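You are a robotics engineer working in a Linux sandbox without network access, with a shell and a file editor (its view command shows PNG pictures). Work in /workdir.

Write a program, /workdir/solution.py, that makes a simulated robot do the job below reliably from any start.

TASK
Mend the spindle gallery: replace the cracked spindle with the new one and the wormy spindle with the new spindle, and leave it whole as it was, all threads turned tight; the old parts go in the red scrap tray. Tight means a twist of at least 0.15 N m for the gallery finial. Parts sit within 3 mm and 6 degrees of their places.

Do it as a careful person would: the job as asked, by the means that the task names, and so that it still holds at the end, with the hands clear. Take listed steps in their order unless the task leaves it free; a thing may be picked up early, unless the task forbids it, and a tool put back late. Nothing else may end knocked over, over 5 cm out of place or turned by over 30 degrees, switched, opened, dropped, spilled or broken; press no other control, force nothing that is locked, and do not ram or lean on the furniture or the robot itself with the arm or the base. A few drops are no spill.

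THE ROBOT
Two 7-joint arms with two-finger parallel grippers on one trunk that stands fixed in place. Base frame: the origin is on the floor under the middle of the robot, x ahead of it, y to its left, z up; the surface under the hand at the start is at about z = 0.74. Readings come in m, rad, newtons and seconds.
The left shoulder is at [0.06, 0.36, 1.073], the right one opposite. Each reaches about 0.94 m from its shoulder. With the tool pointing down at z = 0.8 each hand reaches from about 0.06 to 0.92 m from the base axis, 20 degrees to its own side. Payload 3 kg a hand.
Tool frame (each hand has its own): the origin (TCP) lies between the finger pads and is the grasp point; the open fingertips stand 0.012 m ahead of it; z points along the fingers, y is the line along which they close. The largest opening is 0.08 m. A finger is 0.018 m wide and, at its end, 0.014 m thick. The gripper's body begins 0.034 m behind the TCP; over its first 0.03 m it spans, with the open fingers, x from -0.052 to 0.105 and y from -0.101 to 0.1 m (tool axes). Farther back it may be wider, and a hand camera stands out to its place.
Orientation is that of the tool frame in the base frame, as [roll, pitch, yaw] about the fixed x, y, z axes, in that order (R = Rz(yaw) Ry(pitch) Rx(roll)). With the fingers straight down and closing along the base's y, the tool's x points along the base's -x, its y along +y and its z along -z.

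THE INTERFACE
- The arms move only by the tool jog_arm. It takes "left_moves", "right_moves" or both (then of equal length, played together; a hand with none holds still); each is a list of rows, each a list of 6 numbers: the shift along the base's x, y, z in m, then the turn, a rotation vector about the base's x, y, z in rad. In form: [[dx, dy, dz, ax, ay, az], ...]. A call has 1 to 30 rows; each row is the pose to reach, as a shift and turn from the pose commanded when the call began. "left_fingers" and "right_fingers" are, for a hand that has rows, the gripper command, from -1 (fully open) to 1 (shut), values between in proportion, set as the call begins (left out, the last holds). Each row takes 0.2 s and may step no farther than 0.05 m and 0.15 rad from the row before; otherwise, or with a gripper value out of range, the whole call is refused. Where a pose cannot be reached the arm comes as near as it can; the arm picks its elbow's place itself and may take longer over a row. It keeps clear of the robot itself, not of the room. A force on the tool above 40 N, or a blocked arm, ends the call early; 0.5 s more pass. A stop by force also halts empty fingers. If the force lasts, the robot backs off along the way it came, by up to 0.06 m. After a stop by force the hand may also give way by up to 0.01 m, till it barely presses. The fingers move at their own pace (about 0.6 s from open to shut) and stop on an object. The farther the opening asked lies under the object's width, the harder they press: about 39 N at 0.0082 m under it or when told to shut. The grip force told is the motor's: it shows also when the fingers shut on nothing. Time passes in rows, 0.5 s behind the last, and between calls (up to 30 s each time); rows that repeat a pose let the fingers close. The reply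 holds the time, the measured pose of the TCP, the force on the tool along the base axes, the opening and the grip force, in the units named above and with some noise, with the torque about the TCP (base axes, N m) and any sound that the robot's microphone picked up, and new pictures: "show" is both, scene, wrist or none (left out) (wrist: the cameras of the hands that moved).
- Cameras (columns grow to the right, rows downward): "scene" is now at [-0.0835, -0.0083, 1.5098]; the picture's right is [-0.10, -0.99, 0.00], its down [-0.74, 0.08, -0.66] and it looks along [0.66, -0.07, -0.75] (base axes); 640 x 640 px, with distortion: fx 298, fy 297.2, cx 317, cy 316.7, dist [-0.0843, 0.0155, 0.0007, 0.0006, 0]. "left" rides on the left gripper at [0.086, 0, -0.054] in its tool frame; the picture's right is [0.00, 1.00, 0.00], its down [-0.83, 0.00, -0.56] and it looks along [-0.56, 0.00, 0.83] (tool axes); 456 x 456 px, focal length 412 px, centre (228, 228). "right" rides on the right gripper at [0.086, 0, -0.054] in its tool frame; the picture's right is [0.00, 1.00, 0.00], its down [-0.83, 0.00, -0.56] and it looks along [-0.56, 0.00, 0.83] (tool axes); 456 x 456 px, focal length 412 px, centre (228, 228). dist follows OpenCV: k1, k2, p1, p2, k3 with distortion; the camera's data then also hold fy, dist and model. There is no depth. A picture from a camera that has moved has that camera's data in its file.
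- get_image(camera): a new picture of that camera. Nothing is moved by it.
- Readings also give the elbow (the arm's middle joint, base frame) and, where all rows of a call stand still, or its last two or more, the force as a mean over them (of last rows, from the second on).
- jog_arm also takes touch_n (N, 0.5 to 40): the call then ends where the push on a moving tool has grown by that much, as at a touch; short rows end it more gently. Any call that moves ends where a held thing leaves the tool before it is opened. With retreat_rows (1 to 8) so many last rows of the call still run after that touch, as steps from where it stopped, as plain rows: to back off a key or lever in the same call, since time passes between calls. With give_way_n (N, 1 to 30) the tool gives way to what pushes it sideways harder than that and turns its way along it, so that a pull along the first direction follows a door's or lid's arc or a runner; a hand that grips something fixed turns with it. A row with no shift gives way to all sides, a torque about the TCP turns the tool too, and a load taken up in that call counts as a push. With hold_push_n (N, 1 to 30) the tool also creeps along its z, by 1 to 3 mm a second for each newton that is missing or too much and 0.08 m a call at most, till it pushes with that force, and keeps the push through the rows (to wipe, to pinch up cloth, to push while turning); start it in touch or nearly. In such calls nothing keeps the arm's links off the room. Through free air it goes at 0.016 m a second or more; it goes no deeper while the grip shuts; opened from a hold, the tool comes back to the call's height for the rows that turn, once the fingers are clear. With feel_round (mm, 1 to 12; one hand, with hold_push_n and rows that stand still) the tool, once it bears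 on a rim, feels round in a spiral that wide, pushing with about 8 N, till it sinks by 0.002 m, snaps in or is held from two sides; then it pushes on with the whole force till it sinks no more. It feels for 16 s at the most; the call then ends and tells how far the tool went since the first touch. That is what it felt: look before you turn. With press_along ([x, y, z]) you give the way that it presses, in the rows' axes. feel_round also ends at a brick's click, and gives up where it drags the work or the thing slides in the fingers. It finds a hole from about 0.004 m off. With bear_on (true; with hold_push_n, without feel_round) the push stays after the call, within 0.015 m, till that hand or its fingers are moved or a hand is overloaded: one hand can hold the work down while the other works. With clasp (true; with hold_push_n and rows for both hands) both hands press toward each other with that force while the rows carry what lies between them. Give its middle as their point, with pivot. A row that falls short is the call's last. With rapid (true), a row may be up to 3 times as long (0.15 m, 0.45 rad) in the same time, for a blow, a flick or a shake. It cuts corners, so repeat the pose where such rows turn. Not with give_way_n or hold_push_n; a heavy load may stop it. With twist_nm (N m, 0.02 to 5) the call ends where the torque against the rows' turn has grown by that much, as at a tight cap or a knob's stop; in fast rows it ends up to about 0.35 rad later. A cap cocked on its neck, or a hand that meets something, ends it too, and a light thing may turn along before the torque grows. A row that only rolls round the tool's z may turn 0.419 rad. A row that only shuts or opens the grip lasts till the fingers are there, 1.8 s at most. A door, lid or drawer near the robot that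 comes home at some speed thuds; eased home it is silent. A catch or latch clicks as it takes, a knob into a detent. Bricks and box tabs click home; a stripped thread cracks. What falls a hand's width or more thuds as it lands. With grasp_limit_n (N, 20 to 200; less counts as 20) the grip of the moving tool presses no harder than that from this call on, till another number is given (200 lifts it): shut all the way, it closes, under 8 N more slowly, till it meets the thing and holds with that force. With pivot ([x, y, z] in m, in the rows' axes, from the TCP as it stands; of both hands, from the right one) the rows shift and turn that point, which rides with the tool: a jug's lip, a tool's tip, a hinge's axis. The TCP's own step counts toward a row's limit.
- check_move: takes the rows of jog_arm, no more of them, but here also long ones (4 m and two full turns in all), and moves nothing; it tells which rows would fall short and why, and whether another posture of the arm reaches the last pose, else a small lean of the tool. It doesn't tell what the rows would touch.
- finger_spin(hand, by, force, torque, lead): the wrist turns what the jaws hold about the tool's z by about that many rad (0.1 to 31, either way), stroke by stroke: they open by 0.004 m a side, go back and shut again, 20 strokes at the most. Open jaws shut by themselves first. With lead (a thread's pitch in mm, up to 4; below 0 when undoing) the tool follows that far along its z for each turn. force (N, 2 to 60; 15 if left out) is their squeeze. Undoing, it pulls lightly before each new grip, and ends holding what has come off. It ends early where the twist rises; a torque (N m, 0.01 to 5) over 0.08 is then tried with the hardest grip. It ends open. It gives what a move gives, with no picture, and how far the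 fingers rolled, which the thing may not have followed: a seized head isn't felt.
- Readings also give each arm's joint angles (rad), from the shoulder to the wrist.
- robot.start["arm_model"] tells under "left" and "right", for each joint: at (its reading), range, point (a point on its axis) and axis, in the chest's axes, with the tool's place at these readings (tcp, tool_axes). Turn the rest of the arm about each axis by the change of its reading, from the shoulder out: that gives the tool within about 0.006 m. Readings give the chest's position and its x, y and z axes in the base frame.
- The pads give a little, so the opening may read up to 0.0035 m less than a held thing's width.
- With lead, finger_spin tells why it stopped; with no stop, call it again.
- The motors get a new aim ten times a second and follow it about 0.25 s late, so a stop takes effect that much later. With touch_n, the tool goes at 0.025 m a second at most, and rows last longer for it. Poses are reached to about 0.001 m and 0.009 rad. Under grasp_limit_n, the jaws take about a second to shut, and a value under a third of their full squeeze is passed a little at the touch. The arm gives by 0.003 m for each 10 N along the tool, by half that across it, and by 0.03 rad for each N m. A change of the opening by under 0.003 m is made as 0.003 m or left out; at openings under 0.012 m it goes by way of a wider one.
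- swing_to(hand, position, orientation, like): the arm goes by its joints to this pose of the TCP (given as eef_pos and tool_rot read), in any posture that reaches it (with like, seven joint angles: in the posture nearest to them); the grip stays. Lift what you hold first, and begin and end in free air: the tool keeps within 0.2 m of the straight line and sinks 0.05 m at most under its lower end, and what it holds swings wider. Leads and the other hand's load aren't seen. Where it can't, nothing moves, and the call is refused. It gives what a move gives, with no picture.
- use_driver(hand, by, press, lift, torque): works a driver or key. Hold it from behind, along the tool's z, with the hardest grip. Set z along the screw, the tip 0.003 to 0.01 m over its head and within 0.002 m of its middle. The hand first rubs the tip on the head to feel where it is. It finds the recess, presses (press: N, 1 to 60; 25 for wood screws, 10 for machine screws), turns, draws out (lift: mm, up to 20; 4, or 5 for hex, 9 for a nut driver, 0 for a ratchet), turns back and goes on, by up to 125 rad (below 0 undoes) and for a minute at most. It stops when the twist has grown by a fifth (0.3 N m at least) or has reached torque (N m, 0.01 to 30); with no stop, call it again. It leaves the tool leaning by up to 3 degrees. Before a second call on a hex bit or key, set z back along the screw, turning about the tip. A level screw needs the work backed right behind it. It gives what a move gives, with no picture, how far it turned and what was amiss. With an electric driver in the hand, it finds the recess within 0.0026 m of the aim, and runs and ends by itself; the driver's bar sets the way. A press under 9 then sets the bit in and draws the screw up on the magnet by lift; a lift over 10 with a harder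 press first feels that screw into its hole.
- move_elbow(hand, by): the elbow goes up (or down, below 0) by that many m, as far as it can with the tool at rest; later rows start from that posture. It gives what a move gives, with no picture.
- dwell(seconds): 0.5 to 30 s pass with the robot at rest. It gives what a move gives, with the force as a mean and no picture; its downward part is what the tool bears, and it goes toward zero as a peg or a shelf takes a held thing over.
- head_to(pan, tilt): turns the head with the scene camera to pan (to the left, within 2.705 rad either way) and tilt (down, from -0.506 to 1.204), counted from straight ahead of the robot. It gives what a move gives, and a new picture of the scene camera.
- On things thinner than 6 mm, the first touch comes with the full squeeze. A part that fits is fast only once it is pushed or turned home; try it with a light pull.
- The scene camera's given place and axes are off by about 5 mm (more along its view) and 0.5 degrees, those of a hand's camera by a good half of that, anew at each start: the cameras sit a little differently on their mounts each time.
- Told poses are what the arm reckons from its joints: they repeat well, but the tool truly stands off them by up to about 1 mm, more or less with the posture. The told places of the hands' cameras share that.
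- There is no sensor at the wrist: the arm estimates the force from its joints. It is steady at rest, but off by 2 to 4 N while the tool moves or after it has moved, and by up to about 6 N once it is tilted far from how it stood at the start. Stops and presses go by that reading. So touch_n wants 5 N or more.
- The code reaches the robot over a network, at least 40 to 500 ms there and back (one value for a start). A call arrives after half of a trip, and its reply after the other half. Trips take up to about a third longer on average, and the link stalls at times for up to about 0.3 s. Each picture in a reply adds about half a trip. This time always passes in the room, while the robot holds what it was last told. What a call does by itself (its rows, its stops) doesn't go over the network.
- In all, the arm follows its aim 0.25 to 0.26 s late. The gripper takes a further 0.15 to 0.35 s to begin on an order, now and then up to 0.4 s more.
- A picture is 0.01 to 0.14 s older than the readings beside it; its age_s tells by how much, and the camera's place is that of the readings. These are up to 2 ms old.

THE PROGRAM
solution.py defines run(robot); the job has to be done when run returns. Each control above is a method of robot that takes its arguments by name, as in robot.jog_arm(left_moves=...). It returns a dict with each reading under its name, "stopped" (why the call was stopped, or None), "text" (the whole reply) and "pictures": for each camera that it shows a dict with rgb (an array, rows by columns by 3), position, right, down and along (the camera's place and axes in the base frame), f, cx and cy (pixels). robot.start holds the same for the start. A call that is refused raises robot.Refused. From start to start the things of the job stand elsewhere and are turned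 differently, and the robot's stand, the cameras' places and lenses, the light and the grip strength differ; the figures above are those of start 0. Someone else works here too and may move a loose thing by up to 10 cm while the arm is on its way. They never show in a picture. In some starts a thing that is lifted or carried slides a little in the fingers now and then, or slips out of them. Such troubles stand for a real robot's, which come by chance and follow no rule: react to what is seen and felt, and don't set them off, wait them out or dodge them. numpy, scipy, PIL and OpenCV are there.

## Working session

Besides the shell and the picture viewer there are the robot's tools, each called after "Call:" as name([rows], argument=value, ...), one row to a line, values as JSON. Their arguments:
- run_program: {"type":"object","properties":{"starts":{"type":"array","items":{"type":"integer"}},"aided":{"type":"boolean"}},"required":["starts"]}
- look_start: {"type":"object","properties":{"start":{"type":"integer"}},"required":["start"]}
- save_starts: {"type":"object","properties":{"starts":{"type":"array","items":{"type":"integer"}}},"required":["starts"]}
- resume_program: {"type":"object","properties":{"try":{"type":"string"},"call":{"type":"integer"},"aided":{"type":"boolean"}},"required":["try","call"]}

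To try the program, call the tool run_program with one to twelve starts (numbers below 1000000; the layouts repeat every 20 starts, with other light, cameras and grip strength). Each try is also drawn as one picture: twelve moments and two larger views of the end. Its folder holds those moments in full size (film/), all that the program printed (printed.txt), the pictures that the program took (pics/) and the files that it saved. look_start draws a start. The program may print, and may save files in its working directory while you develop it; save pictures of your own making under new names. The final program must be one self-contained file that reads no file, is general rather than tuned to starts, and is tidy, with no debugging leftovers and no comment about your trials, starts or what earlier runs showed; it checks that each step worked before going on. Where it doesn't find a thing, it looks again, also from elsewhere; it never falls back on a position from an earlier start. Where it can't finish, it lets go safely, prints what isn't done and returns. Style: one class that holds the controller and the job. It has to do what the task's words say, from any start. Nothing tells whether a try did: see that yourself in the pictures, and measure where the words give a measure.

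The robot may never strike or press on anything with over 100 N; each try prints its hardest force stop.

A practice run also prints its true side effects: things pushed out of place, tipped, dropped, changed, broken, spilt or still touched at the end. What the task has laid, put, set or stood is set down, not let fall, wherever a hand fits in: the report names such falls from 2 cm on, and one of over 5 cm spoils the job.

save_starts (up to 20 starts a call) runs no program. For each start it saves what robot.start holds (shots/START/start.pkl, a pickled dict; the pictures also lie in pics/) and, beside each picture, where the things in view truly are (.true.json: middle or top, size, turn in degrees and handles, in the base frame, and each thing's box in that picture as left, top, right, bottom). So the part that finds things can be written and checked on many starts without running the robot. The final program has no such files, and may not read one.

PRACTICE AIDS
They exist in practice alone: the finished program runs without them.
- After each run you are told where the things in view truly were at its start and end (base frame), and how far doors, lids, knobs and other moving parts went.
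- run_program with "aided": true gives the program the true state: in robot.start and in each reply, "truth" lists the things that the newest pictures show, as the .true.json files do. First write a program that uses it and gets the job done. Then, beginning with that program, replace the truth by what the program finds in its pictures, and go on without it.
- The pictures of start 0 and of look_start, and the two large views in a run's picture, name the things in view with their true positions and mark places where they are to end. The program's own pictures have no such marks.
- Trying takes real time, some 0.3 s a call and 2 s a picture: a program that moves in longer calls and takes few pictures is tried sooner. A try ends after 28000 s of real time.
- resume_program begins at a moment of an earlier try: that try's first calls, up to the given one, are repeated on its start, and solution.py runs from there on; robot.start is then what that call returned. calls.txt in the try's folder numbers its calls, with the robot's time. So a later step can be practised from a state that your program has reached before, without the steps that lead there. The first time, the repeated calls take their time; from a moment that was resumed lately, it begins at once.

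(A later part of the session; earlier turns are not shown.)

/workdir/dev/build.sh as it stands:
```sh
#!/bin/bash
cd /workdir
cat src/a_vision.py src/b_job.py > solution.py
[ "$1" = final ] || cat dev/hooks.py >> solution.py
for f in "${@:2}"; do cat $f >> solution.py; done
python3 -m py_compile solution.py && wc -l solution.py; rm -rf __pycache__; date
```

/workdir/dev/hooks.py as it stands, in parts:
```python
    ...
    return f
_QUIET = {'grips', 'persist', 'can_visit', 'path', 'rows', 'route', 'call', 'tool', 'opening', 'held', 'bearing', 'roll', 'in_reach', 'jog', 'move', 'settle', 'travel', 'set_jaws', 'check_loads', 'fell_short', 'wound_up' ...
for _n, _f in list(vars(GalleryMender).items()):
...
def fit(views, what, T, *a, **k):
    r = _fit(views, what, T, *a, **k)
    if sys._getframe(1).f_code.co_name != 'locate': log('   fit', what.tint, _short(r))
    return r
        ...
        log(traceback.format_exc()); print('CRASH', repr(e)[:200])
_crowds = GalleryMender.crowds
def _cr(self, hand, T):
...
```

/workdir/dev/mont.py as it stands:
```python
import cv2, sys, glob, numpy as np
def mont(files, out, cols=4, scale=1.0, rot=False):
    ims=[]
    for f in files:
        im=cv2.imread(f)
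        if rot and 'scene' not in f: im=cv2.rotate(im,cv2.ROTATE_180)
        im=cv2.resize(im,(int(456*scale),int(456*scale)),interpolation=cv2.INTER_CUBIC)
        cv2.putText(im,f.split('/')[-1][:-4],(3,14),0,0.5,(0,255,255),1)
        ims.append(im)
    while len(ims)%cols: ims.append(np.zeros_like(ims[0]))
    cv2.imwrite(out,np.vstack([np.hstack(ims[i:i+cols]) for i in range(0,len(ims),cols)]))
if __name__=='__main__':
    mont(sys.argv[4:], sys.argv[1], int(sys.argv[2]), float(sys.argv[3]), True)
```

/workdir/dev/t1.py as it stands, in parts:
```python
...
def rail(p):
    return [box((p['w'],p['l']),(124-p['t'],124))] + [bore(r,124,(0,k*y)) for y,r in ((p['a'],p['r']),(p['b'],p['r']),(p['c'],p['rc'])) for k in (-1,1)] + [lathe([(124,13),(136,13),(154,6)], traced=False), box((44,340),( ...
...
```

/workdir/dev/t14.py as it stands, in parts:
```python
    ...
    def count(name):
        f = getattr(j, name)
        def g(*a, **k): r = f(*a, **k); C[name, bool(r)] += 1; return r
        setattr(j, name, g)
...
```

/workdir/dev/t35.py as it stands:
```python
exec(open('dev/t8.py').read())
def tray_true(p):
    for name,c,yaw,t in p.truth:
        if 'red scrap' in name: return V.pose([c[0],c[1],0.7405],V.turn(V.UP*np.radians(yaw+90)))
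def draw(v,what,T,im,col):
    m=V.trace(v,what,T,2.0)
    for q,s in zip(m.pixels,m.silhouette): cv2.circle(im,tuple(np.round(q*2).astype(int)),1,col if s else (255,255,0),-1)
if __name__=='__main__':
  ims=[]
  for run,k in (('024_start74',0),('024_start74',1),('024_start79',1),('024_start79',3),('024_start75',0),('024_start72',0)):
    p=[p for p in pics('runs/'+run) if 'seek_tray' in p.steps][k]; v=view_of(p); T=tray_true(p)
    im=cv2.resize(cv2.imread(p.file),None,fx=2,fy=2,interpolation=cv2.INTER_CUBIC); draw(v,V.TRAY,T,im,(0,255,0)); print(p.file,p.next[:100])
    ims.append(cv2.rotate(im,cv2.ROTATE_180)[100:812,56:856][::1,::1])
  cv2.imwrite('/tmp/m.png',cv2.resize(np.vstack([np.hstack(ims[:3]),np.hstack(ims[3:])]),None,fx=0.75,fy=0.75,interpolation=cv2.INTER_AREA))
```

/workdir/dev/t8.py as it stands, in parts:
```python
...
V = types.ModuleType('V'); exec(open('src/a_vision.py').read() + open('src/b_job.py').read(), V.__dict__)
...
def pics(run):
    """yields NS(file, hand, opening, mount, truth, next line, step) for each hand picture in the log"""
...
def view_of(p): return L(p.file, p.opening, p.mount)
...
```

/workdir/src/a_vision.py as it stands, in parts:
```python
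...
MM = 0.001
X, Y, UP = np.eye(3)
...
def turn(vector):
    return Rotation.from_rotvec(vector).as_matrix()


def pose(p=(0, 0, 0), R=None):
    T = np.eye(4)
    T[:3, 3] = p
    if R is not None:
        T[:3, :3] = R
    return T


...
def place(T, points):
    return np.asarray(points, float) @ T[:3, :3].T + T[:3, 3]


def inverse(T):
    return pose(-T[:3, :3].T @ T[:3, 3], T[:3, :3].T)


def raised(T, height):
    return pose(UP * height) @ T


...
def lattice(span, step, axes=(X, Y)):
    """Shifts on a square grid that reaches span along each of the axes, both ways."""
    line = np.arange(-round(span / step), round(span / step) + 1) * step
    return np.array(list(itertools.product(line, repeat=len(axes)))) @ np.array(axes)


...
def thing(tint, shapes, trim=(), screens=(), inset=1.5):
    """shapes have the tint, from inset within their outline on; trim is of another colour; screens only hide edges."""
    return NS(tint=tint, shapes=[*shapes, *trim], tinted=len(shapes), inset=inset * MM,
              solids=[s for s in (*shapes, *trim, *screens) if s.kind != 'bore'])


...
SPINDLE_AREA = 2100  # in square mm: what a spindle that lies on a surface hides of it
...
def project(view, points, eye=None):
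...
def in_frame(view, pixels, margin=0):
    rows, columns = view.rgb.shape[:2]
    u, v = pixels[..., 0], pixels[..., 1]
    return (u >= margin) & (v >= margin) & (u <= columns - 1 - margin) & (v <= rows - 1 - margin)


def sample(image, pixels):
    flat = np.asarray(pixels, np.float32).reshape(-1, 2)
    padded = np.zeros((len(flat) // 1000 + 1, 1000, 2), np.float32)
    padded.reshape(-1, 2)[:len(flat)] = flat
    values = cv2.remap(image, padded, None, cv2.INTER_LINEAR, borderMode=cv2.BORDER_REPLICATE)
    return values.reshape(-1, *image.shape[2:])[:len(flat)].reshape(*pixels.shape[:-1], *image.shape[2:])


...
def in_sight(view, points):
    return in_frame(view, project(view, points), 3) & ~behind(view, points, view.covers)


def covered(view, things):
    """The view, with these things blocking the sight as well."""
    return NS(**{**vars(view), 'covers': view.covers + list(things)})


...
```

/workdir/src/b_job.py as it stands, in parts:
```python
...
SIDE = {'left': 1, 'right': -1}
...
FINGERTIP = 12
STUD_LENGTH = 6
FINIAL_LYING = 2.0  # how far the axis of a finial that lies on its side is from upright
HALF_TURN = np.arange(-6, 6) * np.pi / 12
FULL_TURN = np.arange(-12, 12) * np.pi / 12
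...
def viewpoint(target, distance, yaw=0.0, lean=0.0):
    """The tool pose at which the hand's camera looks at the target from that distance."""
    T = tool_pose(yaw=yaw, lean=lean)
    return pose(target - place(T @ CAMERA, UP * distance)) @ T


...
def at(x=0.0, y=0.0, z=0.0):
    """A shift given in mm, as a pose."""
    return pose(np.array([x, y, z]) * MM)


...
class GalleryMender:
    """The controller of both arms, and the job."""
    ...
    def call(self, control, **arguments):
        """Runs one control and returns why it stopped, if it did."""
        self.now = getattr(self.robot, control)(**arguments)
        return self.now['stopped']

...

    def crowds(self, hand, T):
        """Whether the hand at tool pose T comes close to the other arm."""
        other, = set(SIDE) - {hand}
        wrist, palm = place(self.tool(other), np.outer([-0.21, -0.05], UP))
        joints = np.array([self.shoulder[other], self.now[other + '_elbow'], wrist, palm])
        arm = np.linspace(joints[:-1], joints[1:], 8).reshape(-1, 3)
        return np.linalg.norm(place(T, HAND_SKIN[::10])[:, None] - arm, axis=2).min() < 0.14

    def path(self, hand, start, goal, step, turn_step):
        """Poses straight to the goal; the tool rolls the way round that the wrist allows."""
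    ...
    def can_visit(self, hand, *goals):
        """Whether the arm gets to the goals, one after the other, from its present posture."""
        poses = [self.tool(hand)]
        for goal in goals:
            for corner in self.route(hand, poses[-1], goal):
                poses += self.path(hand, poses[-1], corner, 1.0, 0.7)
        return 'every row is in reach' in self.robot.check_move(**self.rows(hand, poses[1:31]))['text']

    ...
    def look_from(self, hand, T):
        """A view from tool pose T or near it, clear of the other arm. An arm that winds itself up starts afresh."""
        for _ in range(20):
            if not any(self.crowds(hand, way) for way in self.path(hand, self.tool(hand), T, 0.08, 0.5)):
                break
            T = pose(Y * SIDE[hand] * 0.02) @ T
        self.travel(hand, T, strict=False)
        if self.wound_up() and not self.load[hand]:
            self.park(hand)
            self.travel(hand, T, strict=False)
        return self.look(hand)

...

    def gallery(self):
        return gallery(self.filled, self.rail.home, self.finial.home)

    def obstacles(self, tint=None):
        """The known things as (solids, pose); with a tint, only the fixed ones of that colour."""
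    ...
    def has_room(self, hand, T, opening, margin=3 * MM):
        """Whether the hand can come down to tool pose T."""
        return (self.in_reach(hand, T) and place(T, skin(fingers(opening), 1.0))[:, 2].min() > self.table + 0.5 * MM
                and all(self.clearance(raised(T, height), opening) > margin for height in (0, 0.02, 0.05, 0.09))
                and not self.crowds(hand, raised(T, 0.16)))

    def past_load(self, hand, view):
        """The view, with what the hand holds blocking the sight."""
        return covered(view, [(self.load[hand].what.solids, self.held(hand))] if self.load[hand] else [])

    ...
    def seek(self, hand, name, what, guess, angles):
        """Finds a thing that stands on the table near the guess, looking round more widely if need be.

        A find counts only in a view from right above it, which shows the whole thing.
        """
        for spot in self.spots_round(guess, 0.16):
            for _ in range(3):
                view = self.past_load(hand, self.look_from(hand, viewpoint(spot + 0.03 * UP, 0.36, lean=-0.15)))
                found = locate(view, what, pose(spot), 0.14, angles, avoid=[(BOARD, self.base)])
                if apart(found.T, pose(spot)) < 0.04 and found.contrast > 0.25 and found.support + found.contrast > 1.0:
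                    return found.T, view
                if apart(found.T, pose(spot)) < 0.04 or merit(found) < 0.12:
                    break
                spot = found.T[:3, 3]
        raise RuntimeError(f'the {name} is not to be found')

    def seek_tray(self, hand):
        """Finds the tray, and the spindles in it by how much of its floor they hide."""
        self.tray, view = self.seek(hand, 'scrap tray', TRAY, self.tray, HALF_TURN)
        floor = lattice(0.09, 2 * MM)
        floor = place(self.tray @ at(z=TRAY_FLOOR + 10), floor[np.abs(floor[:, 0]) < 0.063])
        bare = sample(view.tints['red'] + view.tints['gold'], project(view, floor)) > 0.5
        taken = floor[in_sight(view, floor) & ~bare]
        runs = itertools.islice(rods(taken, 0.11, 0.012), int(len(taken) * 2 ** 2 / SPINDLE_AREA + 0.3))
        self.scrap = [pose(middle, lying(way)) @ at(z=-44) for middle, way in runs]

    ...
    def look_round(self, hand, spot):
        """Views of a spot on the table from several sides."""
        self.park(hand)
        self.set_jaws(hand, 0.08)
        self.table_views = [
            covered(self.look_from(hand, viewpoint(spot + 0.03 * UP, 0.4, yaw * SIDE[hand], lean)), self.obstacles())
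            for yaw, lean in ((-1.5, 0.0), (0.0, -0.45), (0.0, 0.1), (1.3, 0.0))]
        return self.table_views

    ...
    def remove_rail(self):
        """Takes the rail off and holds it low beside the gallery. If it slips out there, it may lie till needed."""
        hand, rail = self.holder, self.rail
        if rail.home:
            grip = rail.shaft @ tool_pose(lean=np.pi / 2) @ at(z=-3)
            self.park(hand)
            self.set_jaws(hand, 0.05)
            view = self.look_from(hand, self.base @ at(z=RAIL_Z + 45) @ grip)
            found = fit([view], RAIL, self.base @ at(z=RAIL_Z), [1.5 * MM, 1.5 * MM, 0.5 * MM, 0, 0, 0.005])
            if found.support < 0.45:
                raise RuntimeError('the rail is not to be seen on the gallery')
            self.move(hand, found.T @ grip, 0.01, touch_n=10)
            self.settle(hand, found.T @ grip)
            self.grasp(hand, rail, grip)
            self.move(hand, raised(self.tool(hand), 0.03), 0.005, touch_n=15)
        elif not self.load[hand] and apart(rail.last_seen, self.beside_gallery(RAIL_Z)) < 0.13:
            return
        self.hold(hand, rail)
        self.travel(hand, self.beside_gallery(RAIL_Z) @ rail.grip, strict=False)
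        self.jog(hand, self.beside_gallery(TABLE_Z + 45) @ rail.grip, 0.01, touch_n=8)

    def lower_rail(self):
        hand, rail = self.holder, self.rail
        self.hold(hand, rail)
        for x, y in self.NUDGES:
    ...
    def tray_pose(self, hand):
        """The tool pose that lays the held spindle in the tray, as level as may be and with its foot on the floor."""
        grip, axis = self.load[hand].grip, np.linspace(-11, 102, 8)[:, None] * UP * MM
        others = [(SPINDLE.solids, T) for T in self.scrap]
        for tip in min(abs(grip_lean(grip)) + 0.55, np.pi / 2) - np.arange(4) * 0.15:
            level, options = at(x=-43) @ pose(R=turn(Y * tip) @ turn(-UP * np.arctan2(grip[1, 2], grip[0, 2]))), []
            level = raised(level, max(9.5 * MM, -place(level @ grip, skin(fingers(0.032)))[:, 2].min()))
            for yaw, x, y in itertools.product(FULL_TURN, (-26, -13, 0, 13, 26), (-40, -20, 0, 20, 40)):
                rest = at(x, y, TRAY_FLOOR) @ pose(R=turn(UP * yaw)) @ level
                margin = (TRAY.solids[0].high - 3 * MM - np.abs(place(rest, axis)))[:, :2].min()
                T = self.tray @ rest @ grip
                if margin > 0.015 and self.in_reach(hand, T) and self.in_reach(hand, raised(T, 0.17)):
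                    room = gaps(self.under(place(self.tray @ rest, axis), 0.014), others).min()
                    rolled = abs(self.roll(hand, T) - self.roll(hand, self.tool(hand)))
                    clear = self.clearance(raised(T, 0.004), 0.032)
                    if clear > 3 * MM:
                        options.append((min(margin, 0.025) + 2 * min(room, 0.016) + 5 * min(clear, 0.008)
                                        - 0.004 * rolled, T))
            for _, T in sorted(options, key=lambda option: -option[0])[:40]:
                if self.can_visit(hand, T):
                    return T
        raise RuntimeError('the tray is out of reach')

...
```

```bash
cd /workdir && sed -n 340,372p runs/034_start92/log.txt | cut -c1-420 | grep -v "fit wood"; echo; sed -n 258,264p runs/034_start95/log.txt | cut -c1-300
```

```text
       #188 check left hand would fall short: row 6, 7 (row 6: joint 7 at its end (1 is at the shoulder); short by 0.005 m and 0.663 rad; another posture of the arm reaches the last pose)
       #189 check left hand would fall short: row 6, 7 (row 6: joint 7 at its end (1 is at the shoulder); short by 0.004 m and 0.611 rad; another posture of the arm reaches the last pose)
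       #190 check left hand would fall short: row 6, 7 (row 6: joint 7 at its end (1 is at the shoulder); short by 0.003 m and 0.524 rad; another posture of the arm reaches the last pose)
    < tray_pose <[ 0.4686 -0.2554  0.779 ] h46.5 t148.5>
      #192 485.1s jog_ l n21  -> [0.468, -0.255, 0.829] [3.126, -0.557, 0.822] F [-1.4, 1.8, 0.9] Tz -0.17 o 0.0177 41.1 q [1.0, 1.0, 0.1, 1.1, -0.7, 1.3, -0.9]
    > come_down left <[ 0.4686 -0.2554  0.779 ] h46.5 t148.5>
       #193 487.5s jog_ l n5 {'touch_n': 7} -> [0.4687, -0.2559, 0.7872] [3.131, -0.55, 0.81] F [-1.5, 1.1, 0.8] Tz -0.21 o 0.0177 41.4 q [1.0, 1.1, 0.1, 1.0, -0.7, 1.3, -0.9]
       #194 489.1s jog_ l n5 {'touch_n': 6} -> [0.469, -0.2559, 0.7795] [3.138, -0.546, 0.806] F [-0.1, 1.1, 1.9] Tz -0.26 o 0.0177 41.1 q [1.0, 1.2, 0.1, 1.0, -0.7, 1.3, -0.9]
    < come_down False
      #195 pic left | sp [0.515, 0.085, 0.808] y-90 t0; sp [0.669, -0.053, 0.818] y-90 t0; sp [0.515, 0.025, 0.808] y-90 t0; sp [0.67, -0.207, 0.818] y-90 t0; top rail [0.671, -0.656, 0.785] y-90 t1; finial [0.531, -0.103, 0.755] y-120 t0; cracked sp [0.496, -0.229, 0.766] y135 t72; wormy sp [0.669, -0.157, 0.818] y-90 t0; red scrap tray [0.503, -0.268, 0.757] y-74 t0; base [0.67, -0.105, 0.817] y-90 t0
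    > release left
       #196 490.4s jog_ l n1 {'left_fingers': 0.19999999999999996} -> [0.469, -0.2559, 0.7783] [3.138, -0.546, 0.804] F [0.3, 0.7, 0.7] Tz -0.04 o 0.0316 0.1 q [1.0, 1.2, 0.1, 1.0, -0.7, 1.3, -0.9]
      #197 491.8s jog_ l n4  -> [0.4685, -0.2554, 0.8287] [3.138, -0.545, 0.805] F [-0.8, 1.4, -0.2] Tz -0.42 o 0.0316 0.0 q [1.0, 1.1, 0.1, 1.1, -0.7, 1.3, -1.0]
   > seek_tray left
    > seek left scrap tray red <[ 0.504  -0.2679  0.7406] h15.5 t0.0> [-1.5708 -1.309  -1.0472 -0.7854 -0.5236 -0.2618  0.      0.2618  0.5236  0.7854  1.0472  1.309 ]
     CROWDS left <[ 0.4599 -0.2579  0.8688] h74.8 t156.2> look_from
       #198 492.8s jog_ l n3  -> [0.4688, -0.2556, 0.8639] [3.138, -0.545, 0.805] F [-1.2, 1.1, 0.4] Tz -0.35 o 0.0316 0.2 q [1.0, 1.0, 0.2, 1.1, -0.7, 1.3, -1.0] !! left hand out of reach, approached as far as the arm can: row 2 (row 2: the arm would meet the other arm; short by 0.027 m and 0.0 rad)
       #199 493.7s jog_ l n20  -> [0.4688, -0.2556, 0.8639] [3.138, -0.546, 0.805] F [-1.2, 1.1, 0.3] Tz -0.35 o 0.0316 0.0 q [1.0, 1.0, 0.2, 1.1, -0.7, 1.3, -1.0] !! left hand out of reach, approached as far as the arm can: row 1 (row 1: the arm would meet the other arm; short by 0.021 m and 0.122 rad)
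       #200 pic left | sp [0.515, 0.085, 0.808] y-90 t0; sp [0.669, -0.053, 0.818] y-90 t0; sp [0.515, 0.025, 0.808] y-90 t0; sp [0.67, -0.207, 0.818] y-90 t0; top rail [0.671, -0.656, 0.785] y-90 t1; finial [0.531, -0.103, 0.755] y-120 t0; cracked sp [0.492, -0.236, 0.754] y136 t91; wormy sp [0.669, -0.157, 0.818] y-90 t0; red scrap tray [0.503, -0.268, 0.757] y-74 t0; base [0.67, -0.105, 0.817] y-90 t0
     < locate <[ 0.504  -0.2684  0.7406] h15.6 t0.0> s0.71 c1.00
    < seek <[ 0.504  -0.2684  0.7406] h15.6 t0.0>
   < scrap ['<[ 0.4932 -0.2363  0.7546] h45.0 t90.0>']
  > fit_spindle new spindle 102
   > park left
      #201 495.1s jog_ l n2  -> [0.4688, -0.2556, 0.8639] [3.138, -0.546, 0.805] F [-1.2, 1.0, 0.3] Tz -0.37 o 0.0316 0.0 q [1.0, 1.0, 0.2, 1.1, -0.7, 1.3, -1.0] !! left hand out of reach, approached as far as the arm can: row 1 (row 1: the arm would meet the other arm; short by 0.029 m and 0.0 rad)
      #202 495.9s jog_ l n20  -> [0.4688, -0.2556, 0.8639] [3.138, -0.546, 0.805] F [-1.2, 1.2, 0.4] Tz -0.37 o 0.0316 0.1 q [1.0, 1.0, 0.2, 1.1, -0.7, 1.3, -1.0] !! left hand out of reach, approached as far as the arm can: row 1 (row 1: the arm would meet the other arm; short by 0.035 m and 0.122 rad)
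      #203 496.7s jog_ l n6  -> [0.4688, -0.2556, 0.8639] [3.138, -0.546, 0.805] F [-1.2, 1.1, 0.3] Tz -0.36 o 0.0316 0.0 q [1.0, 1.0, 0.2, 1.1, -0.7, 1.3, -1.0] !! left hand out of reach, approached as far as the arm can: row 1 (row 1: the arm would meet the other arm; short by 0.039 m and 0.0 rad)
      #204 500.6s swin l n0 {'position': [0.42, 0.41, 1.1], 'orientation': [3.141592653589793, 0.0, 3.141592653589793], 'like': [0.6, -0.75, -0.6, 2.55, -0.45, 1.27, 0.3]} -> [0.4199, 0.4095, 1.0997] [-3.14, 0.0, 3.14] F [-0.9, -0.4, 0.0] Tz -0.01 o 0.0316 0.0 q [0.6, -0.8, -0.6, 2.6, -0.4, 1.3, 0.2]
   > seek_stand left
    > seek left stand of the new spindles wood <[0.5149 0.0536 0.7406] h-179.9 t0.0> [-3.1416 -2.8798 -2.618  -2.3562 -2.0944 -1.8326 -1.5708 -1.309  -1.0472 -0.7854 -0.5236 -0.2618  0.      0.2618  0.5236  0.7854  1.0472  1.309   1.57
       #205 503.3s jog_ l n10  -> [0.4363, 0.0536, 1.0293] [3.135, -0.147, -3.138] F [-1.7, -0.3, -0.1] Tz -0.2 o 0.0316 0.2 q [1.0, -0.1, -0.3, 2.2, 0.1, 1.1, 0.6]
       #206 pic left | sp [0.515, 0.085, 0.808] y-90 t0; sp [0.669, -0.053, 0.818] y-90 t0; sp [0.515, 0.025, 0.808] y-90 t0; sp [0.67, -0.207, 0.818] y-90 t0; top rail [0.671, -0.656, 0.785] y-90 t1; finial [0.531, -0.103, 0.755] y-120 t0; cracked sp [0.492, -0.236, 0.754] y136 t91; wormy sp [0.669, -0.157, 0.818] y-90 t0; base [0.67, -0.105, 0.817] y-90 t0; red scrap tray [0.503, -0.268, 0.757] y-74 t0
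     < locate <[0.5151 0.0542 0.7406] h179.9 t0.0> s0.87 c0.46

   > seek_tray left
    > seek left scrap tray red <[ 0.5584 -0.2368  0.7404] h-0.1 t0.0> [-1.5708 -1.309  -1.0472 -0.7854 -0.5236 -0.2618  0.      0.2618  0.5236  0.7854  1.0472  1.309 ]
     CROWDS left <[ 0.4801 -0.2368  1.0289] h180.0 t171.4> look_from
       #144 407.5s jog_ l n15  -> [0.4794, -0.1766, 1.0292] [-3.142, -0.152, 3.14] F [1.0, -1.4, 0.2] Tz -0.04 o 0.08 0.1 q [1.0, 0.5, -0.2, 1.4, 0.2, 1.3, 0.8]
       #145 pic left | sp [0.565, 0.135, 0.808] y-90 t0; sp [0.719, -0.003, 0.818] y-90 t0; sp [0.565, 0.075, 0.808] y-90 t0; sp [0.719, -0.157, 0.818] y-90 t0; top rail [0.72, -0.606, 0.786] y-90 t0; finial [0.579, -0.054, 0.755] y-122 t0; cracked sp [0.719, 0.048, 0.818] y-90 t0; wormy sp [0.719, 
     < locate <[ 0.5607 -0.2359  0.7404] h0.2 t0.0> s0.80 c0.99
    < seek <[ 0.5607 -0.2359  0.7404] h0.2 t0.0>
```

```bash
cd /workdir && python3 dev/mont.py /tmp/m.png 2 1.0 runs/034_start92/film/07_*.png runs/034_start98/film/07_*.png runs/034_start94/film/07_*.png runs/034_start96/film/08_*.png; cat dev/layouts.py | head -40; ls runs/034_start92; python3 -c "
import json;d=json.load(open('shots/12/pics/000_scene.true.json')) if __import__('os').path.exists('shots/12/pics/000_scene.true.json') else None
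print(d)" | cut -c1-3000
```

```text
LAYOUTS = [[0.67, -0.005, 0.497, -0.109, -90.0], [0.67, -0.055, 0.512, -0.159, -85.0], [0.72, -0.105, 0.557, -0.152, 167.0], [0.67, -0.055, 0.494, -0.081, -78.0], [0.62, 0.045, 0.47, -0.081, -86.0], [0.77, -0.055, 0.629, -0.161, 94.0], [0.67, -0.005, 0.512, -0.167, -85.0], [0.67, -0.055, 0.506, -0.134, -103.0], [0.62, -0.055, 0.451, -0.178, -84.0], [0.72, -0.055, 0.579, -0.224, -79.0], [0.62, -0.005, 0.456, -0.154, -75.0], [0.67, -0.055, 0.503, -0.184, -83.0], [0.67, -0.105, 0.504, -0.268, -74.0], [0.62, -0.005, 0.467, -0.104, -95.0], [0.67, 0.045, 0.497, -0.13, -86.0], [0.72, -0.055, 0.559, -0.237, -90.0], [0.67, -0.055, 0.51, -0.176, -90.0], [0.67, 0.045, 0.503, -0.034, -84.0], [0.67, -0.055, 0.501, -0.204, -83.0], [0.62, -0.005, 0.464, -0.131, -77.0]]
calls.txt
film
film.png
log.txt
pics
printed.txt
solution.py
{'time_s': 0.0, 'things': [{'name': 'spindle', 'centre': [0.515, 0.085, 0.808], 'size': [0.021, 0.021, 0.109], 'yaw': -90.0, 'tilt': 0, 'foot_top_z': [0.753, 0.862], 'box': [239, 323, 252, 353]}, {'name': 'spindle', 'centre': [0.67, -0.053, 0.818], 'size': [0.021, 0.021, 0.109], 'yaw': -90.0, 'tilt': 0, 'foot_top_z': [0.763, 0.872], 'box': [291, 271, 300, 301]}, {'name': 'spindle', 'centre': [0.515, 0.025, 0.808], 'size': [0.021, 0.021, 0.109], 'yaw': -90.0, 'tilt': 0, 'foot_top_z': [0.753, 0.862], 'box': [264, 320, 276, 350]}, {'name': 'spindle', 'centre': [0.67, -0.207, 0.818], 'size': [0.021, 0.021, 0.109], 'yaw': -90.0, 'tilt': 0, 'foot_top_z': [0.763, 0.872], 'box': [346, 266, 354, 296]}, {'name': 'top rail', 'centre': [0.67, -0.105, 0.869], 'size': [0.34, 0.034, 0.014], 'yaw': -90.0, 'tilt': 0, 'foot_top_z': [0.862, 0.876], 'box': [249, 260, 379, 284]}, {'name': 'gallery finial', 'centre': [0.67, -0.105, 0.891], 'size':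 [0.026, 0.026, 0.03], 'yaw': -90.0, 'tilt': 0, 'foot_top_z': [0.876, 0.906], 'box': [309, 260, 319, 272]}, {'name': 'cracked spindle', 'centre': [0.67, -0.003, 0.818], 'size': [0.021, 0.021, 0.109], 'yaw': -90.0, 'tilt': 0, 'foot_top_z': [0.763, 0.872], 'box': [273, 273, 282, 303]}, {'name': 'wormy spindle', 'centre': [0.67, -0.157, 0.818], 'size': [0.021, 0.021, 0.109], 'yaw': -90.0, 'tilt': 0, 'foot_top_z': [0.763, 0.872], 'box': [329, 268, 337, 298]}, {'name': 'scrap tray', 'top': [0.504, -0.268, 0.744], 'size': [0.184, 0.129], 'yaw': -74.0}, {'name': 'red tape gun', 'centre': [0.614, 0.334, 0.769], 'size': [0.307, 0.125, 0.058], 'yaw': 10.0, 'tilt': 0, 'foot_top_z': [0.74, 0.798], 'handles': [[0.525, 0.301, 0.769]], 'box': [127, 282, 178, 377]}, {'name': 'red scrap tray', 'centre': [0.504, -0.268, 0.757], 'size': [0.19, 0.135, 0.035], 'yaw': -74.0, 'tilt': 0, 'foot_top_z': [0.74, 0.775], 'box': [342, 309, 430, 373]}, {'name': 'gallery base', 'centre': [0.67, -0.105, 0.817], 'size': [0.34, 0.044, 0.13], 'yaw': -90.0, 'tilt': 0, 'foot_top_z': [0.752, 0.882], 'box': [252, 263, 375, 313]}, {'name': 'spindle gallery leaflet', 'centre': [0.859, -0.079, 0.873], 'size': [0.42, 0.193, 0.265], 'yaw': -91.0, 'tilt': 0, 'foot_top_z': [0.74, 1.005], 'box': [218, 177, 369, 290]}]}
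```

View /tmp/m.png

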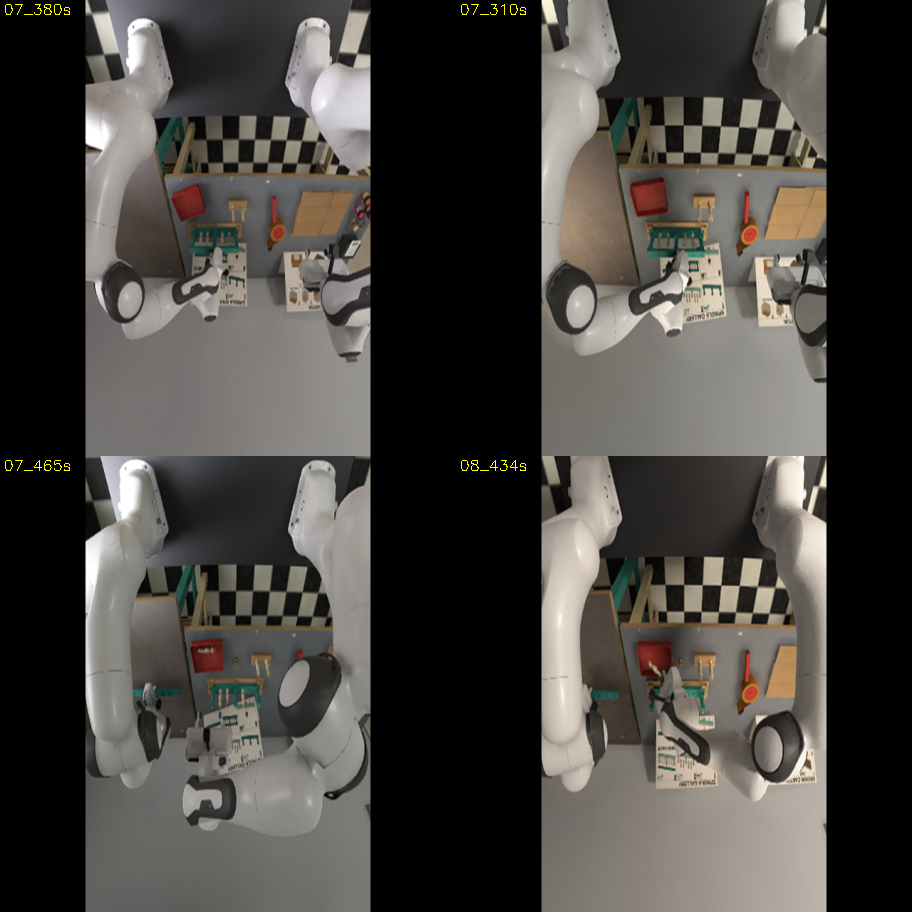

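```bash
cd /workdir && grep -n -B6 "> replace_spindle cracked" runs/034_start92/log.txt | cut -c1-200; sed -n 150,175p runs/034_start92/calls.txt | cut -c1-160
cat > solution.py <<'E'
import numpy as np
def run(robot):
    def show(tag, r):
        print(tag, r['time'], 'elbow', r['right_elbow'], 'q', np.round(r['right_joint angles'], 2).tolist(), r['right_eef_pos'], r['right_opening'], r['stopped'], [l for l in r['text'].split('\n') if not l.startswith(('left_', 'right_', 'chest', 'head', 'time'))])
    show('start', robot.start)
    for by in (0.1, 0.05, -0.03, -0.05, 0.1):
        try: show(by, robot.move_elbow(hand='right', by=by))
        except robot.Refused as e: print(by, 'refused', e)
    show('jog', robot.jog_arm(right_moves=[[0,0,0.02*k,0,0,0] for k in range(1,4)]))
E
```

```text
269-  > hold right top rail
270-    #152 430.5s jog_ r n1  -> [0.669, -0.1026, 0.9123] [-3.14, 0.002, -1.567] F [-0.3, -0.9, -3.2] Tz -0.03 o 0.0338 41.5 q [0.9, 0.6, -0.6, 1.8, 0.4, 0.9, -1.4]
271-    #153 435.6s jog_ r n22  -> [0.6723, -0.6288, 0.9122] [-3.14, 0.003, -1.567] F [-1.1, -0.7, -1.2] Tz 0.07 o 0.0338 40.8 q [0.2, 0.7, -0.7, 1.7, 0.5, 1.0, -2.3]
272-    #154 436.6s jog_ r n1  -> [0.6719, -0.6521, 0.9134] [-3.138, -0.002, -1.567] F [0.0, -0.1, -1.6] Tz 0.05 o 0.0338 41.6 q [0.1, 0.7, -0.7, 1.7, 0.5, 1.0, -2.3]
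273-    #155 437.6s jog_ r n2  -> [0.6713, -0.654, 0.8723] [-3.138, -0.002, -1.567] F [-0.7, -0.2, -2.0] Tz 0.1 o 0.0338 41.6 q [0.1, 0.8, -0.7, 1.7, 0.6, 0.9, -2.3]
274-    #156 441.6s jog_ r n9 {'touch_n': 8} -> [0.6719, -0.6526, 0.7875] [3.136, -0.002, -1.567] F [-0.3, -1.0, -1.1] Tz 0.18 o 0.0338 41.1 q [0.1, 0.9, -0.6, 1.6, 0.6, 0.8, -2.4]
275: > replace_spindle cracked spindle 102
150 427.4 s jog_arm
151 429.5 s jog_arm
152 430.5 s jog_arm
153 435.6 s jog_arm
154 436.6 s jog_arm
155 437.6 s jog_arm
156 441.6 s jog_arm
157 446.0 s jog_arm
158 446.1 s get_image
159 449.1 s jog_arm
160 449.2 s get_image
161 452.7 s jog_arm
162 452.9 s check_move
163 454.8 s jog_arm
164 458.1 s jog_arm
165 459.1 s jog_arm
166 459.2 s get_image
167 462.0 s jog_arm
168 462.8 s jog_arm
169 463.6 s jog_arm
170 464.5 s jog_arm
171 465.5 s jog_arm
172 466.3 s jog_arm
173 467.5 s jog_arm
174 469.2 s jog_arm
175 470.0 s jog_arm
```

Call:
resume_program(try="034_start92", call=156, aided=true)

```text
start 92: the program ran to its end; ended at 450 s after 6 calls; force stops 0; side effects: gallery rail is still touched; picture: runs/035_start92/film.png
truly, at the start (base frame, m): spindle middle [0.515, 0.085, 0.808], turned -90.0 degrees; spindle middle [0.67, -0.053, 0.818], turned -90.0 degrees; spindle middle [0.515, 0.025, 0.808], turned -90.0 degrees; spindle middle [0.67, -0.207, 0.818], turned -90.0 degrees; top rail middle [0.67, -0.105, 0.869], turned -90.0 degrees; gallery finial middle [0.67, -0.105, 0.891], turned -90.0 degrees; cracked spindle middle [0.67, -0.003, 0.818], turned -90.0 degrees; wormy spindle middle [0.67, -0.157, 0.818], turned -90.0 degrees; scrap tray top [0.503, -0.268, 0.744], turned -74.0 degrees; red tape gun middle [0.614, 0.334, 0.769],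 turned 10.0 degrees; red scrap tray middle [0.503, -0.268, 0.757], turned -74.0 degrees; gallery base middle [0.67, -0.105, 0.817], turned -90.0 degrees
truly, at the end (base frame, m): spindle middle [0.515, 0.085, 0.808], turned -90.0 degrees; spindle middle [0.669, -0.053, 0.818], turned -90.0 degrees; spindle middle [0.515, 0.025, 0.808], turned -90.0 degrees; spindle middle [0.67, -0.207, 0.818], turned -90.0 degrees; top rail middle [0.671, -0.655, 0.844], turned -90.0 degrees; gallery finial middle [0.531, -0.103, 0.755], turned -120.0 degrees; cracked spindle middle [0.67, -0.003, 0.818], turned -90.0 degrees; wormy spindle middle [0.669, -0.157, 0.818], turned -90.0 degrees; scrap tray top [0.503, -0.268, 0.744], turned -74.0 degrees; brown carton back bottom flap middle [0.489, 0.585, 0.751], turned to 0.0 degrees (shut 90.0, open 0.0); red tape gun middle [0.614, 0.334, 0.769], turned 10.0 degrees; brown carton back wall middle [0.58, 0.585, 0.751], turned to 178.0 degrees (shut 90.0, open 0.0); red scrap tray middle [0.503, -0.268, 0.757], turned -74.0 degrees
truly, parts that move: brown carton right bottom flap turns from 90 (shut) to 0 (open) degrees: -0 at the start, -0 to -0 on the way, -0 at the end; brown carton back bottom flap turns from 90 (shut) to 0 (open) degrees: 0 at the start, 0 to 0 on the way, 0 at the end; brown carton right wall turns from 90 (shut) to 0 (open) degrees: 2 at the start, 2 to 2 on the way, 2 at the end; brown carton back wall turns from 90 (shut) to 0 (open) degrees: 178 at the start, 178 to 178 on the way, 178 at the end
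start 441.6 elbow [0.3539, -0.388, 1.2121] q [0.06, 0.91, -0.59, 1.63, 0.65, 0.81, -2.38] [0.6719, -0.6527, 0.7876] 0.0338 None ["right joints allow a turn about the tool's z of: [4.712, -2.094]"]
0.1 442.8 elbow [0.3388, -0.426, 1.229] q [-0.13, 0.83, -0.36, 1.64, 0.38, 0.74, -2.23] [0.6724, -0.653, 0.788] 0.0338 None ['right hand out of reach, approached as far as the arm can: row 1']
0.05 443.9 elbow [0.33, -0.4471, 1.234] q [-0.25, 0.8, -0.22, 1.65, 0.23, 0.72, -2.15] [0.6721, -0.653, 0.788] 0.0338 None ['right hand out of reach, approached as far as the arm can: row 1']
-0.03 445.4 elbow [0.357, -0.3809, 1.2081] q [0.1, 0.93, -0.64, 1.62, 0.69, 0.83, -2.4] [0.6722, -0.6526, 0.7875] 0.0338 None []
-0.05 446.7 elbow [0.373, -0.3289, 1.162] q [0.32, 1.14, -0.96, 1.58, 1.06, 1.02, -2.55] [0.6725, -0.6523, 0.7882] 0.0338 None []
0.1 448.7 elbow [0.316, -0.4781, 1.2369] q [-0.42, 0.79, -0.02, 1.66, 0.02, 0.7, -2.02] [0.6721, -0.6532, 0.7879] 0.0338 None ['right hand out of reach, approached as far as the arm can: row 1']
jog 450.0 elbow [0.2972, -0.47, 1.2688] q [-0.43, 0.67, -0.02, 1.68, 0.01, 0.79, -2.02] [0.672, -0.6527, 0.8479] 0.0338 None ["right joints allow a turn about the tool's z of: [4.538, -2.094]"]
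```

```bash
cd /workdir && cat > dev/t44.py <<'E'
exec(open('dev/t35.py').read().split("if __name__")[0])
out=[]
for r in sorted(glob.glob('runs/0*_start*')):
    if int(r[5:8]) not in eval(sys.argv[1]): continue
    try: ps=list(pics(r))
    except Exception as e: continue
    for p in [p for p in ps if 'seek_tray' in p.steps and tray_true(p) is not None]:
        v=view_of(p); T=tray_true(p); whole=V.in_frame(v,V.project(v,V.place(T,[[x,y,0.03] for x in(-.07,.07) for y in(-.095,.095)]))).all()
        f=V.fit([v],V.TRAY,T,[.004,.004,0,0,0,.03])
        n=sum(1 for name,c,_,_ in p.truth if 'sp' in name.split() and (np.abs(V.place(V.inverse(T),c)[:2])<[.066,.094]).all() and c[2]<0.79)
        floor = V.lattice(0.09, 2 * MM)
        floor = V.place(f.T @ V.at(z=14), floor[np.abs(floor[:, 0]) < 0.063])
        bare = V.sample(v.tints['red'] + v.tints['gold'], V.project(v, floor)) > 0.5
        taken = floor[V.in_sight(v, floor) & ~bare]
        out.append((n,whole,len(taken)*4/V.SPINDLE_AREA,V.in_sight(v,floor).mean(),p.file[5:]))
for n in (0,1,2):
  for whole in (1,0):
    A=sorted([o for o in out if o[0]==n and o[1]==whole],key=lambda o:o[2])
    if A: print('n',n,'whole',whole,len(A),'median %.2f'%np.median([o[2] for o in A]),'\n  low',['%.2f %.2f %s'%o[2:] for o in A[:4]],'\n  high',['%.2f %.2f %s'%o[2:] for o in A[-4:]])
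E
python3 dev/t44.py "(26,27,28,29,30,31,32,33,34)"
```

```text
n 0 whole 1 117 median 0.00 
  low ['0.00 1.00 030_start60/pics/076_right.png', '0.00 1.00 030_start60/pics/201_right.png', '0.00 1.00 030_start60/pics/233_right.png', '0.00 1.00 030_start61/pics/075_right.png'] 
  high ['0.00 1.00 034_start98/pics/076_right.png', '0.00 1.00 034_start98/pics/177_left.png', '0.00 1.00 034_start99/pics/075_right.png', '0.00 1.00 034_start99/pics/167_left.png']
n 0 whole 0 1 median 0.00 
  low ['0.00 1.00 034_start92/pics/185_left.png'] 
  high ['0.00 1.00 034_start92/pics/185_left.png']
n 1 whole 1 42 median 1.00 
  low ['0.88 0.99 034_start101/pics/199_left.png', '0.90 0.99 031_start91/pics/201_left.png', '0.91 1.00 031_start87/pics/196_left.png', '0.93 1.00 031_start88/pics/204_left.png'] 
  high ['1.03 1.00 031_start89/pics/262_left.png', '1.03 1.00 031_start91/pics/245_left.png', '1.03 1.00 034_start98/pics/248_left.png', '1.04 1.00 031_start88/pics/244_left.png']
n 1 whole 0 5 median 0.92 
  low ['0.59 0.61 034_start94/pics/202_left.png', '0.89 0.94 034_start98/pics/209_left.png', '0.92 0.93 031_start89/pics/221_left.png', '0.94 0.87 034_start92/pics/229_left.png'] 
  high ['0.89 0.94 034_start98/pics/209_left.png', '0.92 0.93 031_start89/pics/221_left.png', '0.94 0.87 034_start92/pics/229_left.png', '1.03 1.00 034_start92/pics/265_left.png']
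n 2 whole 1 40 median 2.05 
  low ['1.78 1.00 031_start90/pics/342_right.png', '1.80 1.00 031_start90/pics/276_left.png', '1.86 1.00 031_start86/pics/266_left.png', '1.92 1.00 034_start94/pics/452_right.png'] 
  high ['2.18 1.00 031_start86/pics/335_right.png', '2.18 1.00 031_start87/pics/332_right.png', '2.18 1.00 034_start100/pics/336_right.png', '2.21 1.00 031_start88/pics/276_left.png']
n 2 whole 0 6 median 1.84 
  low ['1.79 0.98 034_start98/pics/275_left.png', '1.80 1.00 031_start61/pics/264_left.png', '1.82 1.00 034_start96/pics/267_left.png', '1.86 0.87 034_start92/pics/301_left.png'] 
  high ['1.82 1.00 034_start96/pics/267_left.png', '1.86 0.87 034_start92/pics/301_left.png', '1.94 0.91 031_start89/pics/291_left.png', '2.09 0.84 034_start94/pics/381_left.png']
```

```bash
cd /workdir && cat > solution.py <<'E'
import numpy as np
def run(robot):
    def show(tag, r):
        print(tag, r['time'], 'elbow', r['right_elbow'], 'q', np.round(r['right_joint angles'], 2).tolist(), r['right_eef_pos'], r['stopped'])
    for by in (0.3, 0.3, 0.3, 0.3, -0.03):
        try: show(by, robot.move_elbow(hand='right', by=by))
        except robot.Refused as e: print(by, 'refused', e)
E
```

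```text
(no output)
```

Call:
resume_program(try="034_start92", call=156, aided=true)

```text
start 92: the program ran to its end; ended at 447 s after 5 calls; force stops 0; side effects: gallery rail is still touched; picture: runs/036_start92/film.png
truly, at the start (base frame, m): spindle middle [0.515, 0.085, 0.808], turned -90.0 degrees; spindle middle [0.67, -0.053, 0.818], turned -90.0 degrees; spindle middle [0.515, 0.025, 0.808], turned -90.0 degrees; spindle middle [0.67, -0.207, 0.818], turned -90.0 degrees; top rail middle [0.67, -0.105, 0.869], turned -90.0 degrees; gallery finial middle [0.67, -0.105, 0.891], turned -90.0 degrees; cracked spindle middle [0.67, -0.003, 0.818], turned -90.0 degrees; wormy spindle middle [0.67, -0.157, 0.818], turned -90.0 degrees; scrap tray top [0.503, -0.268, 0.744], turned -74.0 degrees; red tape gun middle [0.614, 0.334, 0.769], turned 10.0 degrees; red scrap tray middle [0.503, -0.268, 0.757], turned -74.0 degrees; gallery base middle [0.67, -0.105, 0.817], turned -90.0 degrees
truly, at the end (base frame, m): spindle middle [0.515, 0.085, 0.808], turned -90.0 degrees; spindle middle [0.669, -0.053, 0.818], turned -90.0 degrees; spindle middle [0.515, 0.025, 0.808], turned -90.0 degrees; spindle middle [0.67, -0.207, 0.818], turned -90.0 degrees; top rail middle [0.671, -0.655, 0.785], turned -90.0 degrees; gallery finial middle [0.531, -0.103, 0.755], turned -120.0 degrees; cracked spindle middle [0.67, -0.003, 0.818], turned -90.0 degrees; wormy spindle middle [0.669, -0.157, 0.818], turned -90.0 degrees; scrap tray top [0.503, -0.268, 0.744], turned -74.0 degrees; brown carton right bottom flap middle [0.493, 0.555, 0.745], turned to -0.0 degrees (shut 90.0, open 0.0); brown carton back bottom flap middle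 [0.489, 0.585, 0.751], turned to 0.0 degrees (shut 90.0, open 0.0); red tape gun middle [0.614, 0.334, 0.769], turned 10.0 degrees; brown carton right wall middle [0.58, 0.555, 0.745], turned to 2.0 degrees (shut 90.0, open 0.0); brown carton back wall middle [0.58, 0.585, 0.751], turned to 178.0 degrees (shut 90.0, open 0.0); red scrap tray middle [0.503, -0.268, 0.757], turned -74.0 degrees
truly, parts that move: brown carton right bottom flap turns from 90 (shut) to 0 (open) degrees: -0 at the start, -0 to -0 on the way, -0 at the end; brown carton back bottom flap turns from 90 (shut) to 0 (open) degrees: 0 at the start, 0 to 0 on the way, 0 at the end; brown carton right wall turns from 90 (shut) to 0 (open) degrees: 2 at the start, 2 to 2 on the way, 2 at the end; brown carton back wall turns from 90 (shut) to 0 (open) degrees: 178 at the start, 178 to 178 on the way, 178 at the end
0.3 442.8 elbow [0.3388, -0.426, 1.229] q [-0.13, 0.83, -0.36, 1.64, 0.38, 0.74, -2.23] [0.6724, -0.653, 0.788] None
0.3 443.9 elbow [0.33, -0.4471, 1.234] q [-0.25, 0.8, -0.22, 1.65, 0.23, 0.72, -2.15] [0.6721, -0.653, 0.788] None
0.3 444.9 elbow [0.33, -0.4471, 1.234] q [-0.25, 0.8, -0.22, 1.65, 0.23, 0.72, -2.15] [0.6722, -0.6527, 0.7877] None
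0.3 445.8 elbow [0.33, -0.4471, 1.234] q [-0.25, 0.8, -0.22, 1.65, 0.23, 0.72, -2.15] [0.6722, -0.6527, 0.7878] None
-0.03 447.2 elbow [0.356, -0.3819, 1.2091] q [0.09, 0.93, -0.63, 1.62, 0.68, 0.83, -2.39] [0.672, -0.6523, 0.7885] None
```

```bash
cd /workdir && python3 - <<'E'
p='src/b_job.py'; s=open(p).read()
def rep(a,b):
    global s
    assert s.count(a)==1,(s.count(a),a); s=s.replace(a,b)
rep('''    def crowds(self, hand, T):
        """Whether the hand at tool pose T comes close to the other arm."""
''','''    def arm_gap(self, hand, T):
        """How far the hand at tool pose T is from the middle line of the other arm."""
''')
rep("axis=2).min() < 0.14\n","axis=2).min()\n")
rep("                and not self.crowds(hand, raised(T, 0.16)))","                and self.arm_gap(hand, raised(T, 0.16)) > ARM_ROOM)")
rep("STUD_LENGTH = 6\n","STUD_LENGTH = 6\nARM_ROOM = 0.14\n")
rep('''        """A view from tool pose T or near it, clear of the other arm. An arm that winds itself up starts afresh."""
        for _ in range(20):
            if not any(self.crowds(hand, way) for way in self.path(hand, self.tool(hand), T, 0.08, 0.5)):
                break
            T = pose(Y * SIDE[hand] * 0.02) @ T
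''','''        """A view from tool pose T, or as near to it as the arm reaches. An arm that winds itself up starts afresh."""
''')
rep('''    def gallery(self):
        return''','''    def look_at_table(self, hand, spot, distance, yaw, lean):
        """A view of a spot on the table. Where the other arm is in the way, it is taken more from the side."""
        tool = self.tool(hand)
        for k in range(20):
            aside = pose(spot + Y * SIDE[hand] * 0.03 * max(k - 8, 0), turn(-X * SIDE[hand] * 0.05 * min(k, 8)))
            T = aside @ viewpoint(0.03 * UP, distance, yaw, lean)
            room = [self.arm_gap(hand, way) for way in (tool, *self.path(hand, tool, T, 0.08, 0.5))]
            if room[-1] > ARM_ROOM and min(room) > min(ARM_ROOM, room[0] - 0.02):
                break
        return self.look_from(hand, T)

    def gallery(self):
        return''')
rep("self.past_load(hand, self.look_from(hand, viewpoint(spot + 0.03 * UP, 0.36, lean=-0.15)))","self.past_load(hand, self.look_at_table(hand, spot, 0.36, 0.0, -0.15))")
rep("A find counts only in a view from right above it, which shows the whole thing.","A find counts only in a view that is aimed right at it, and so shows the whole thing.")
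rep('''        self.table_views = [
            covered(self.look_from(hand, viewpoint(spot + 0.03 * UP, 0.4, yaw * SIDE[hand], lean)), self.obstacles())
            for yaw, lean in ((-1.5, 0.0), (0.0, -0.45), (0.0, 0.1), (1.3, 0.0))]
''','''        self.table_views = [covered(self.look_at_table(hand, spot, 0.4, yaw * SIDE[hand], lean), self.obstacles())
                            for yaw, lean in ((-1.5, 0.0), (0.0, -0.45), (0.0, 0.1), (1.3, 0.0))]
''')
rep("int(len(taken) * 2 ** 2 / SPINDLE_AREA + 0.3)","round(len(taken) * 2 ** 2 / SPINDLE_AREA)")
rep('''        """Takes the rail off and holds it low beside the gallery. If it slips out there, it may lie till needed."""''',
'''        """Takes the rail off and holds it low beside the gallery, with the elbow up and out of the other arm's way.

        If the rail slips out there, it may lie till it is needed.
        """''')
rep('''@ rail.grip, 0.01, touch_n=8)

''','''@ rail.grip, 0.01, touch_n=8)
        for _ in range(2):
            self.call('move_elbow', hand=hand, by=0.1)

''')
rep('''            for _, T in sorted(options, key=lambda option: -option[0])[:40]:
                if self.can_visit(hand, T):
                    return T
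''','''            best = sorted(options, key=lambda option: -option[0])[:40]
            for way_up, (_, T) in itertools.product((0.15, 0.0), best):
                if self.can_visit(hand, T, raised(T, way_up)):
                    return T
''')
open(p,'w').write(s)
p='dev/hooks.py'; s=open(p).read()
s=s[:s.index('_crowds = GalleryMender.crowds')]
s=s.replace("'crowds',","'arm_gap', 'look_at_table',")
open(p,'w').write(s)
E
grep -n "crowds" src/*.py dev/*.py | grep -v _v2; awk 'length>120' src/*.py; dev/build.sh dev
```

```text
1842 solution.py
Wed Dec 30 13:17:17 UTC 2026
```

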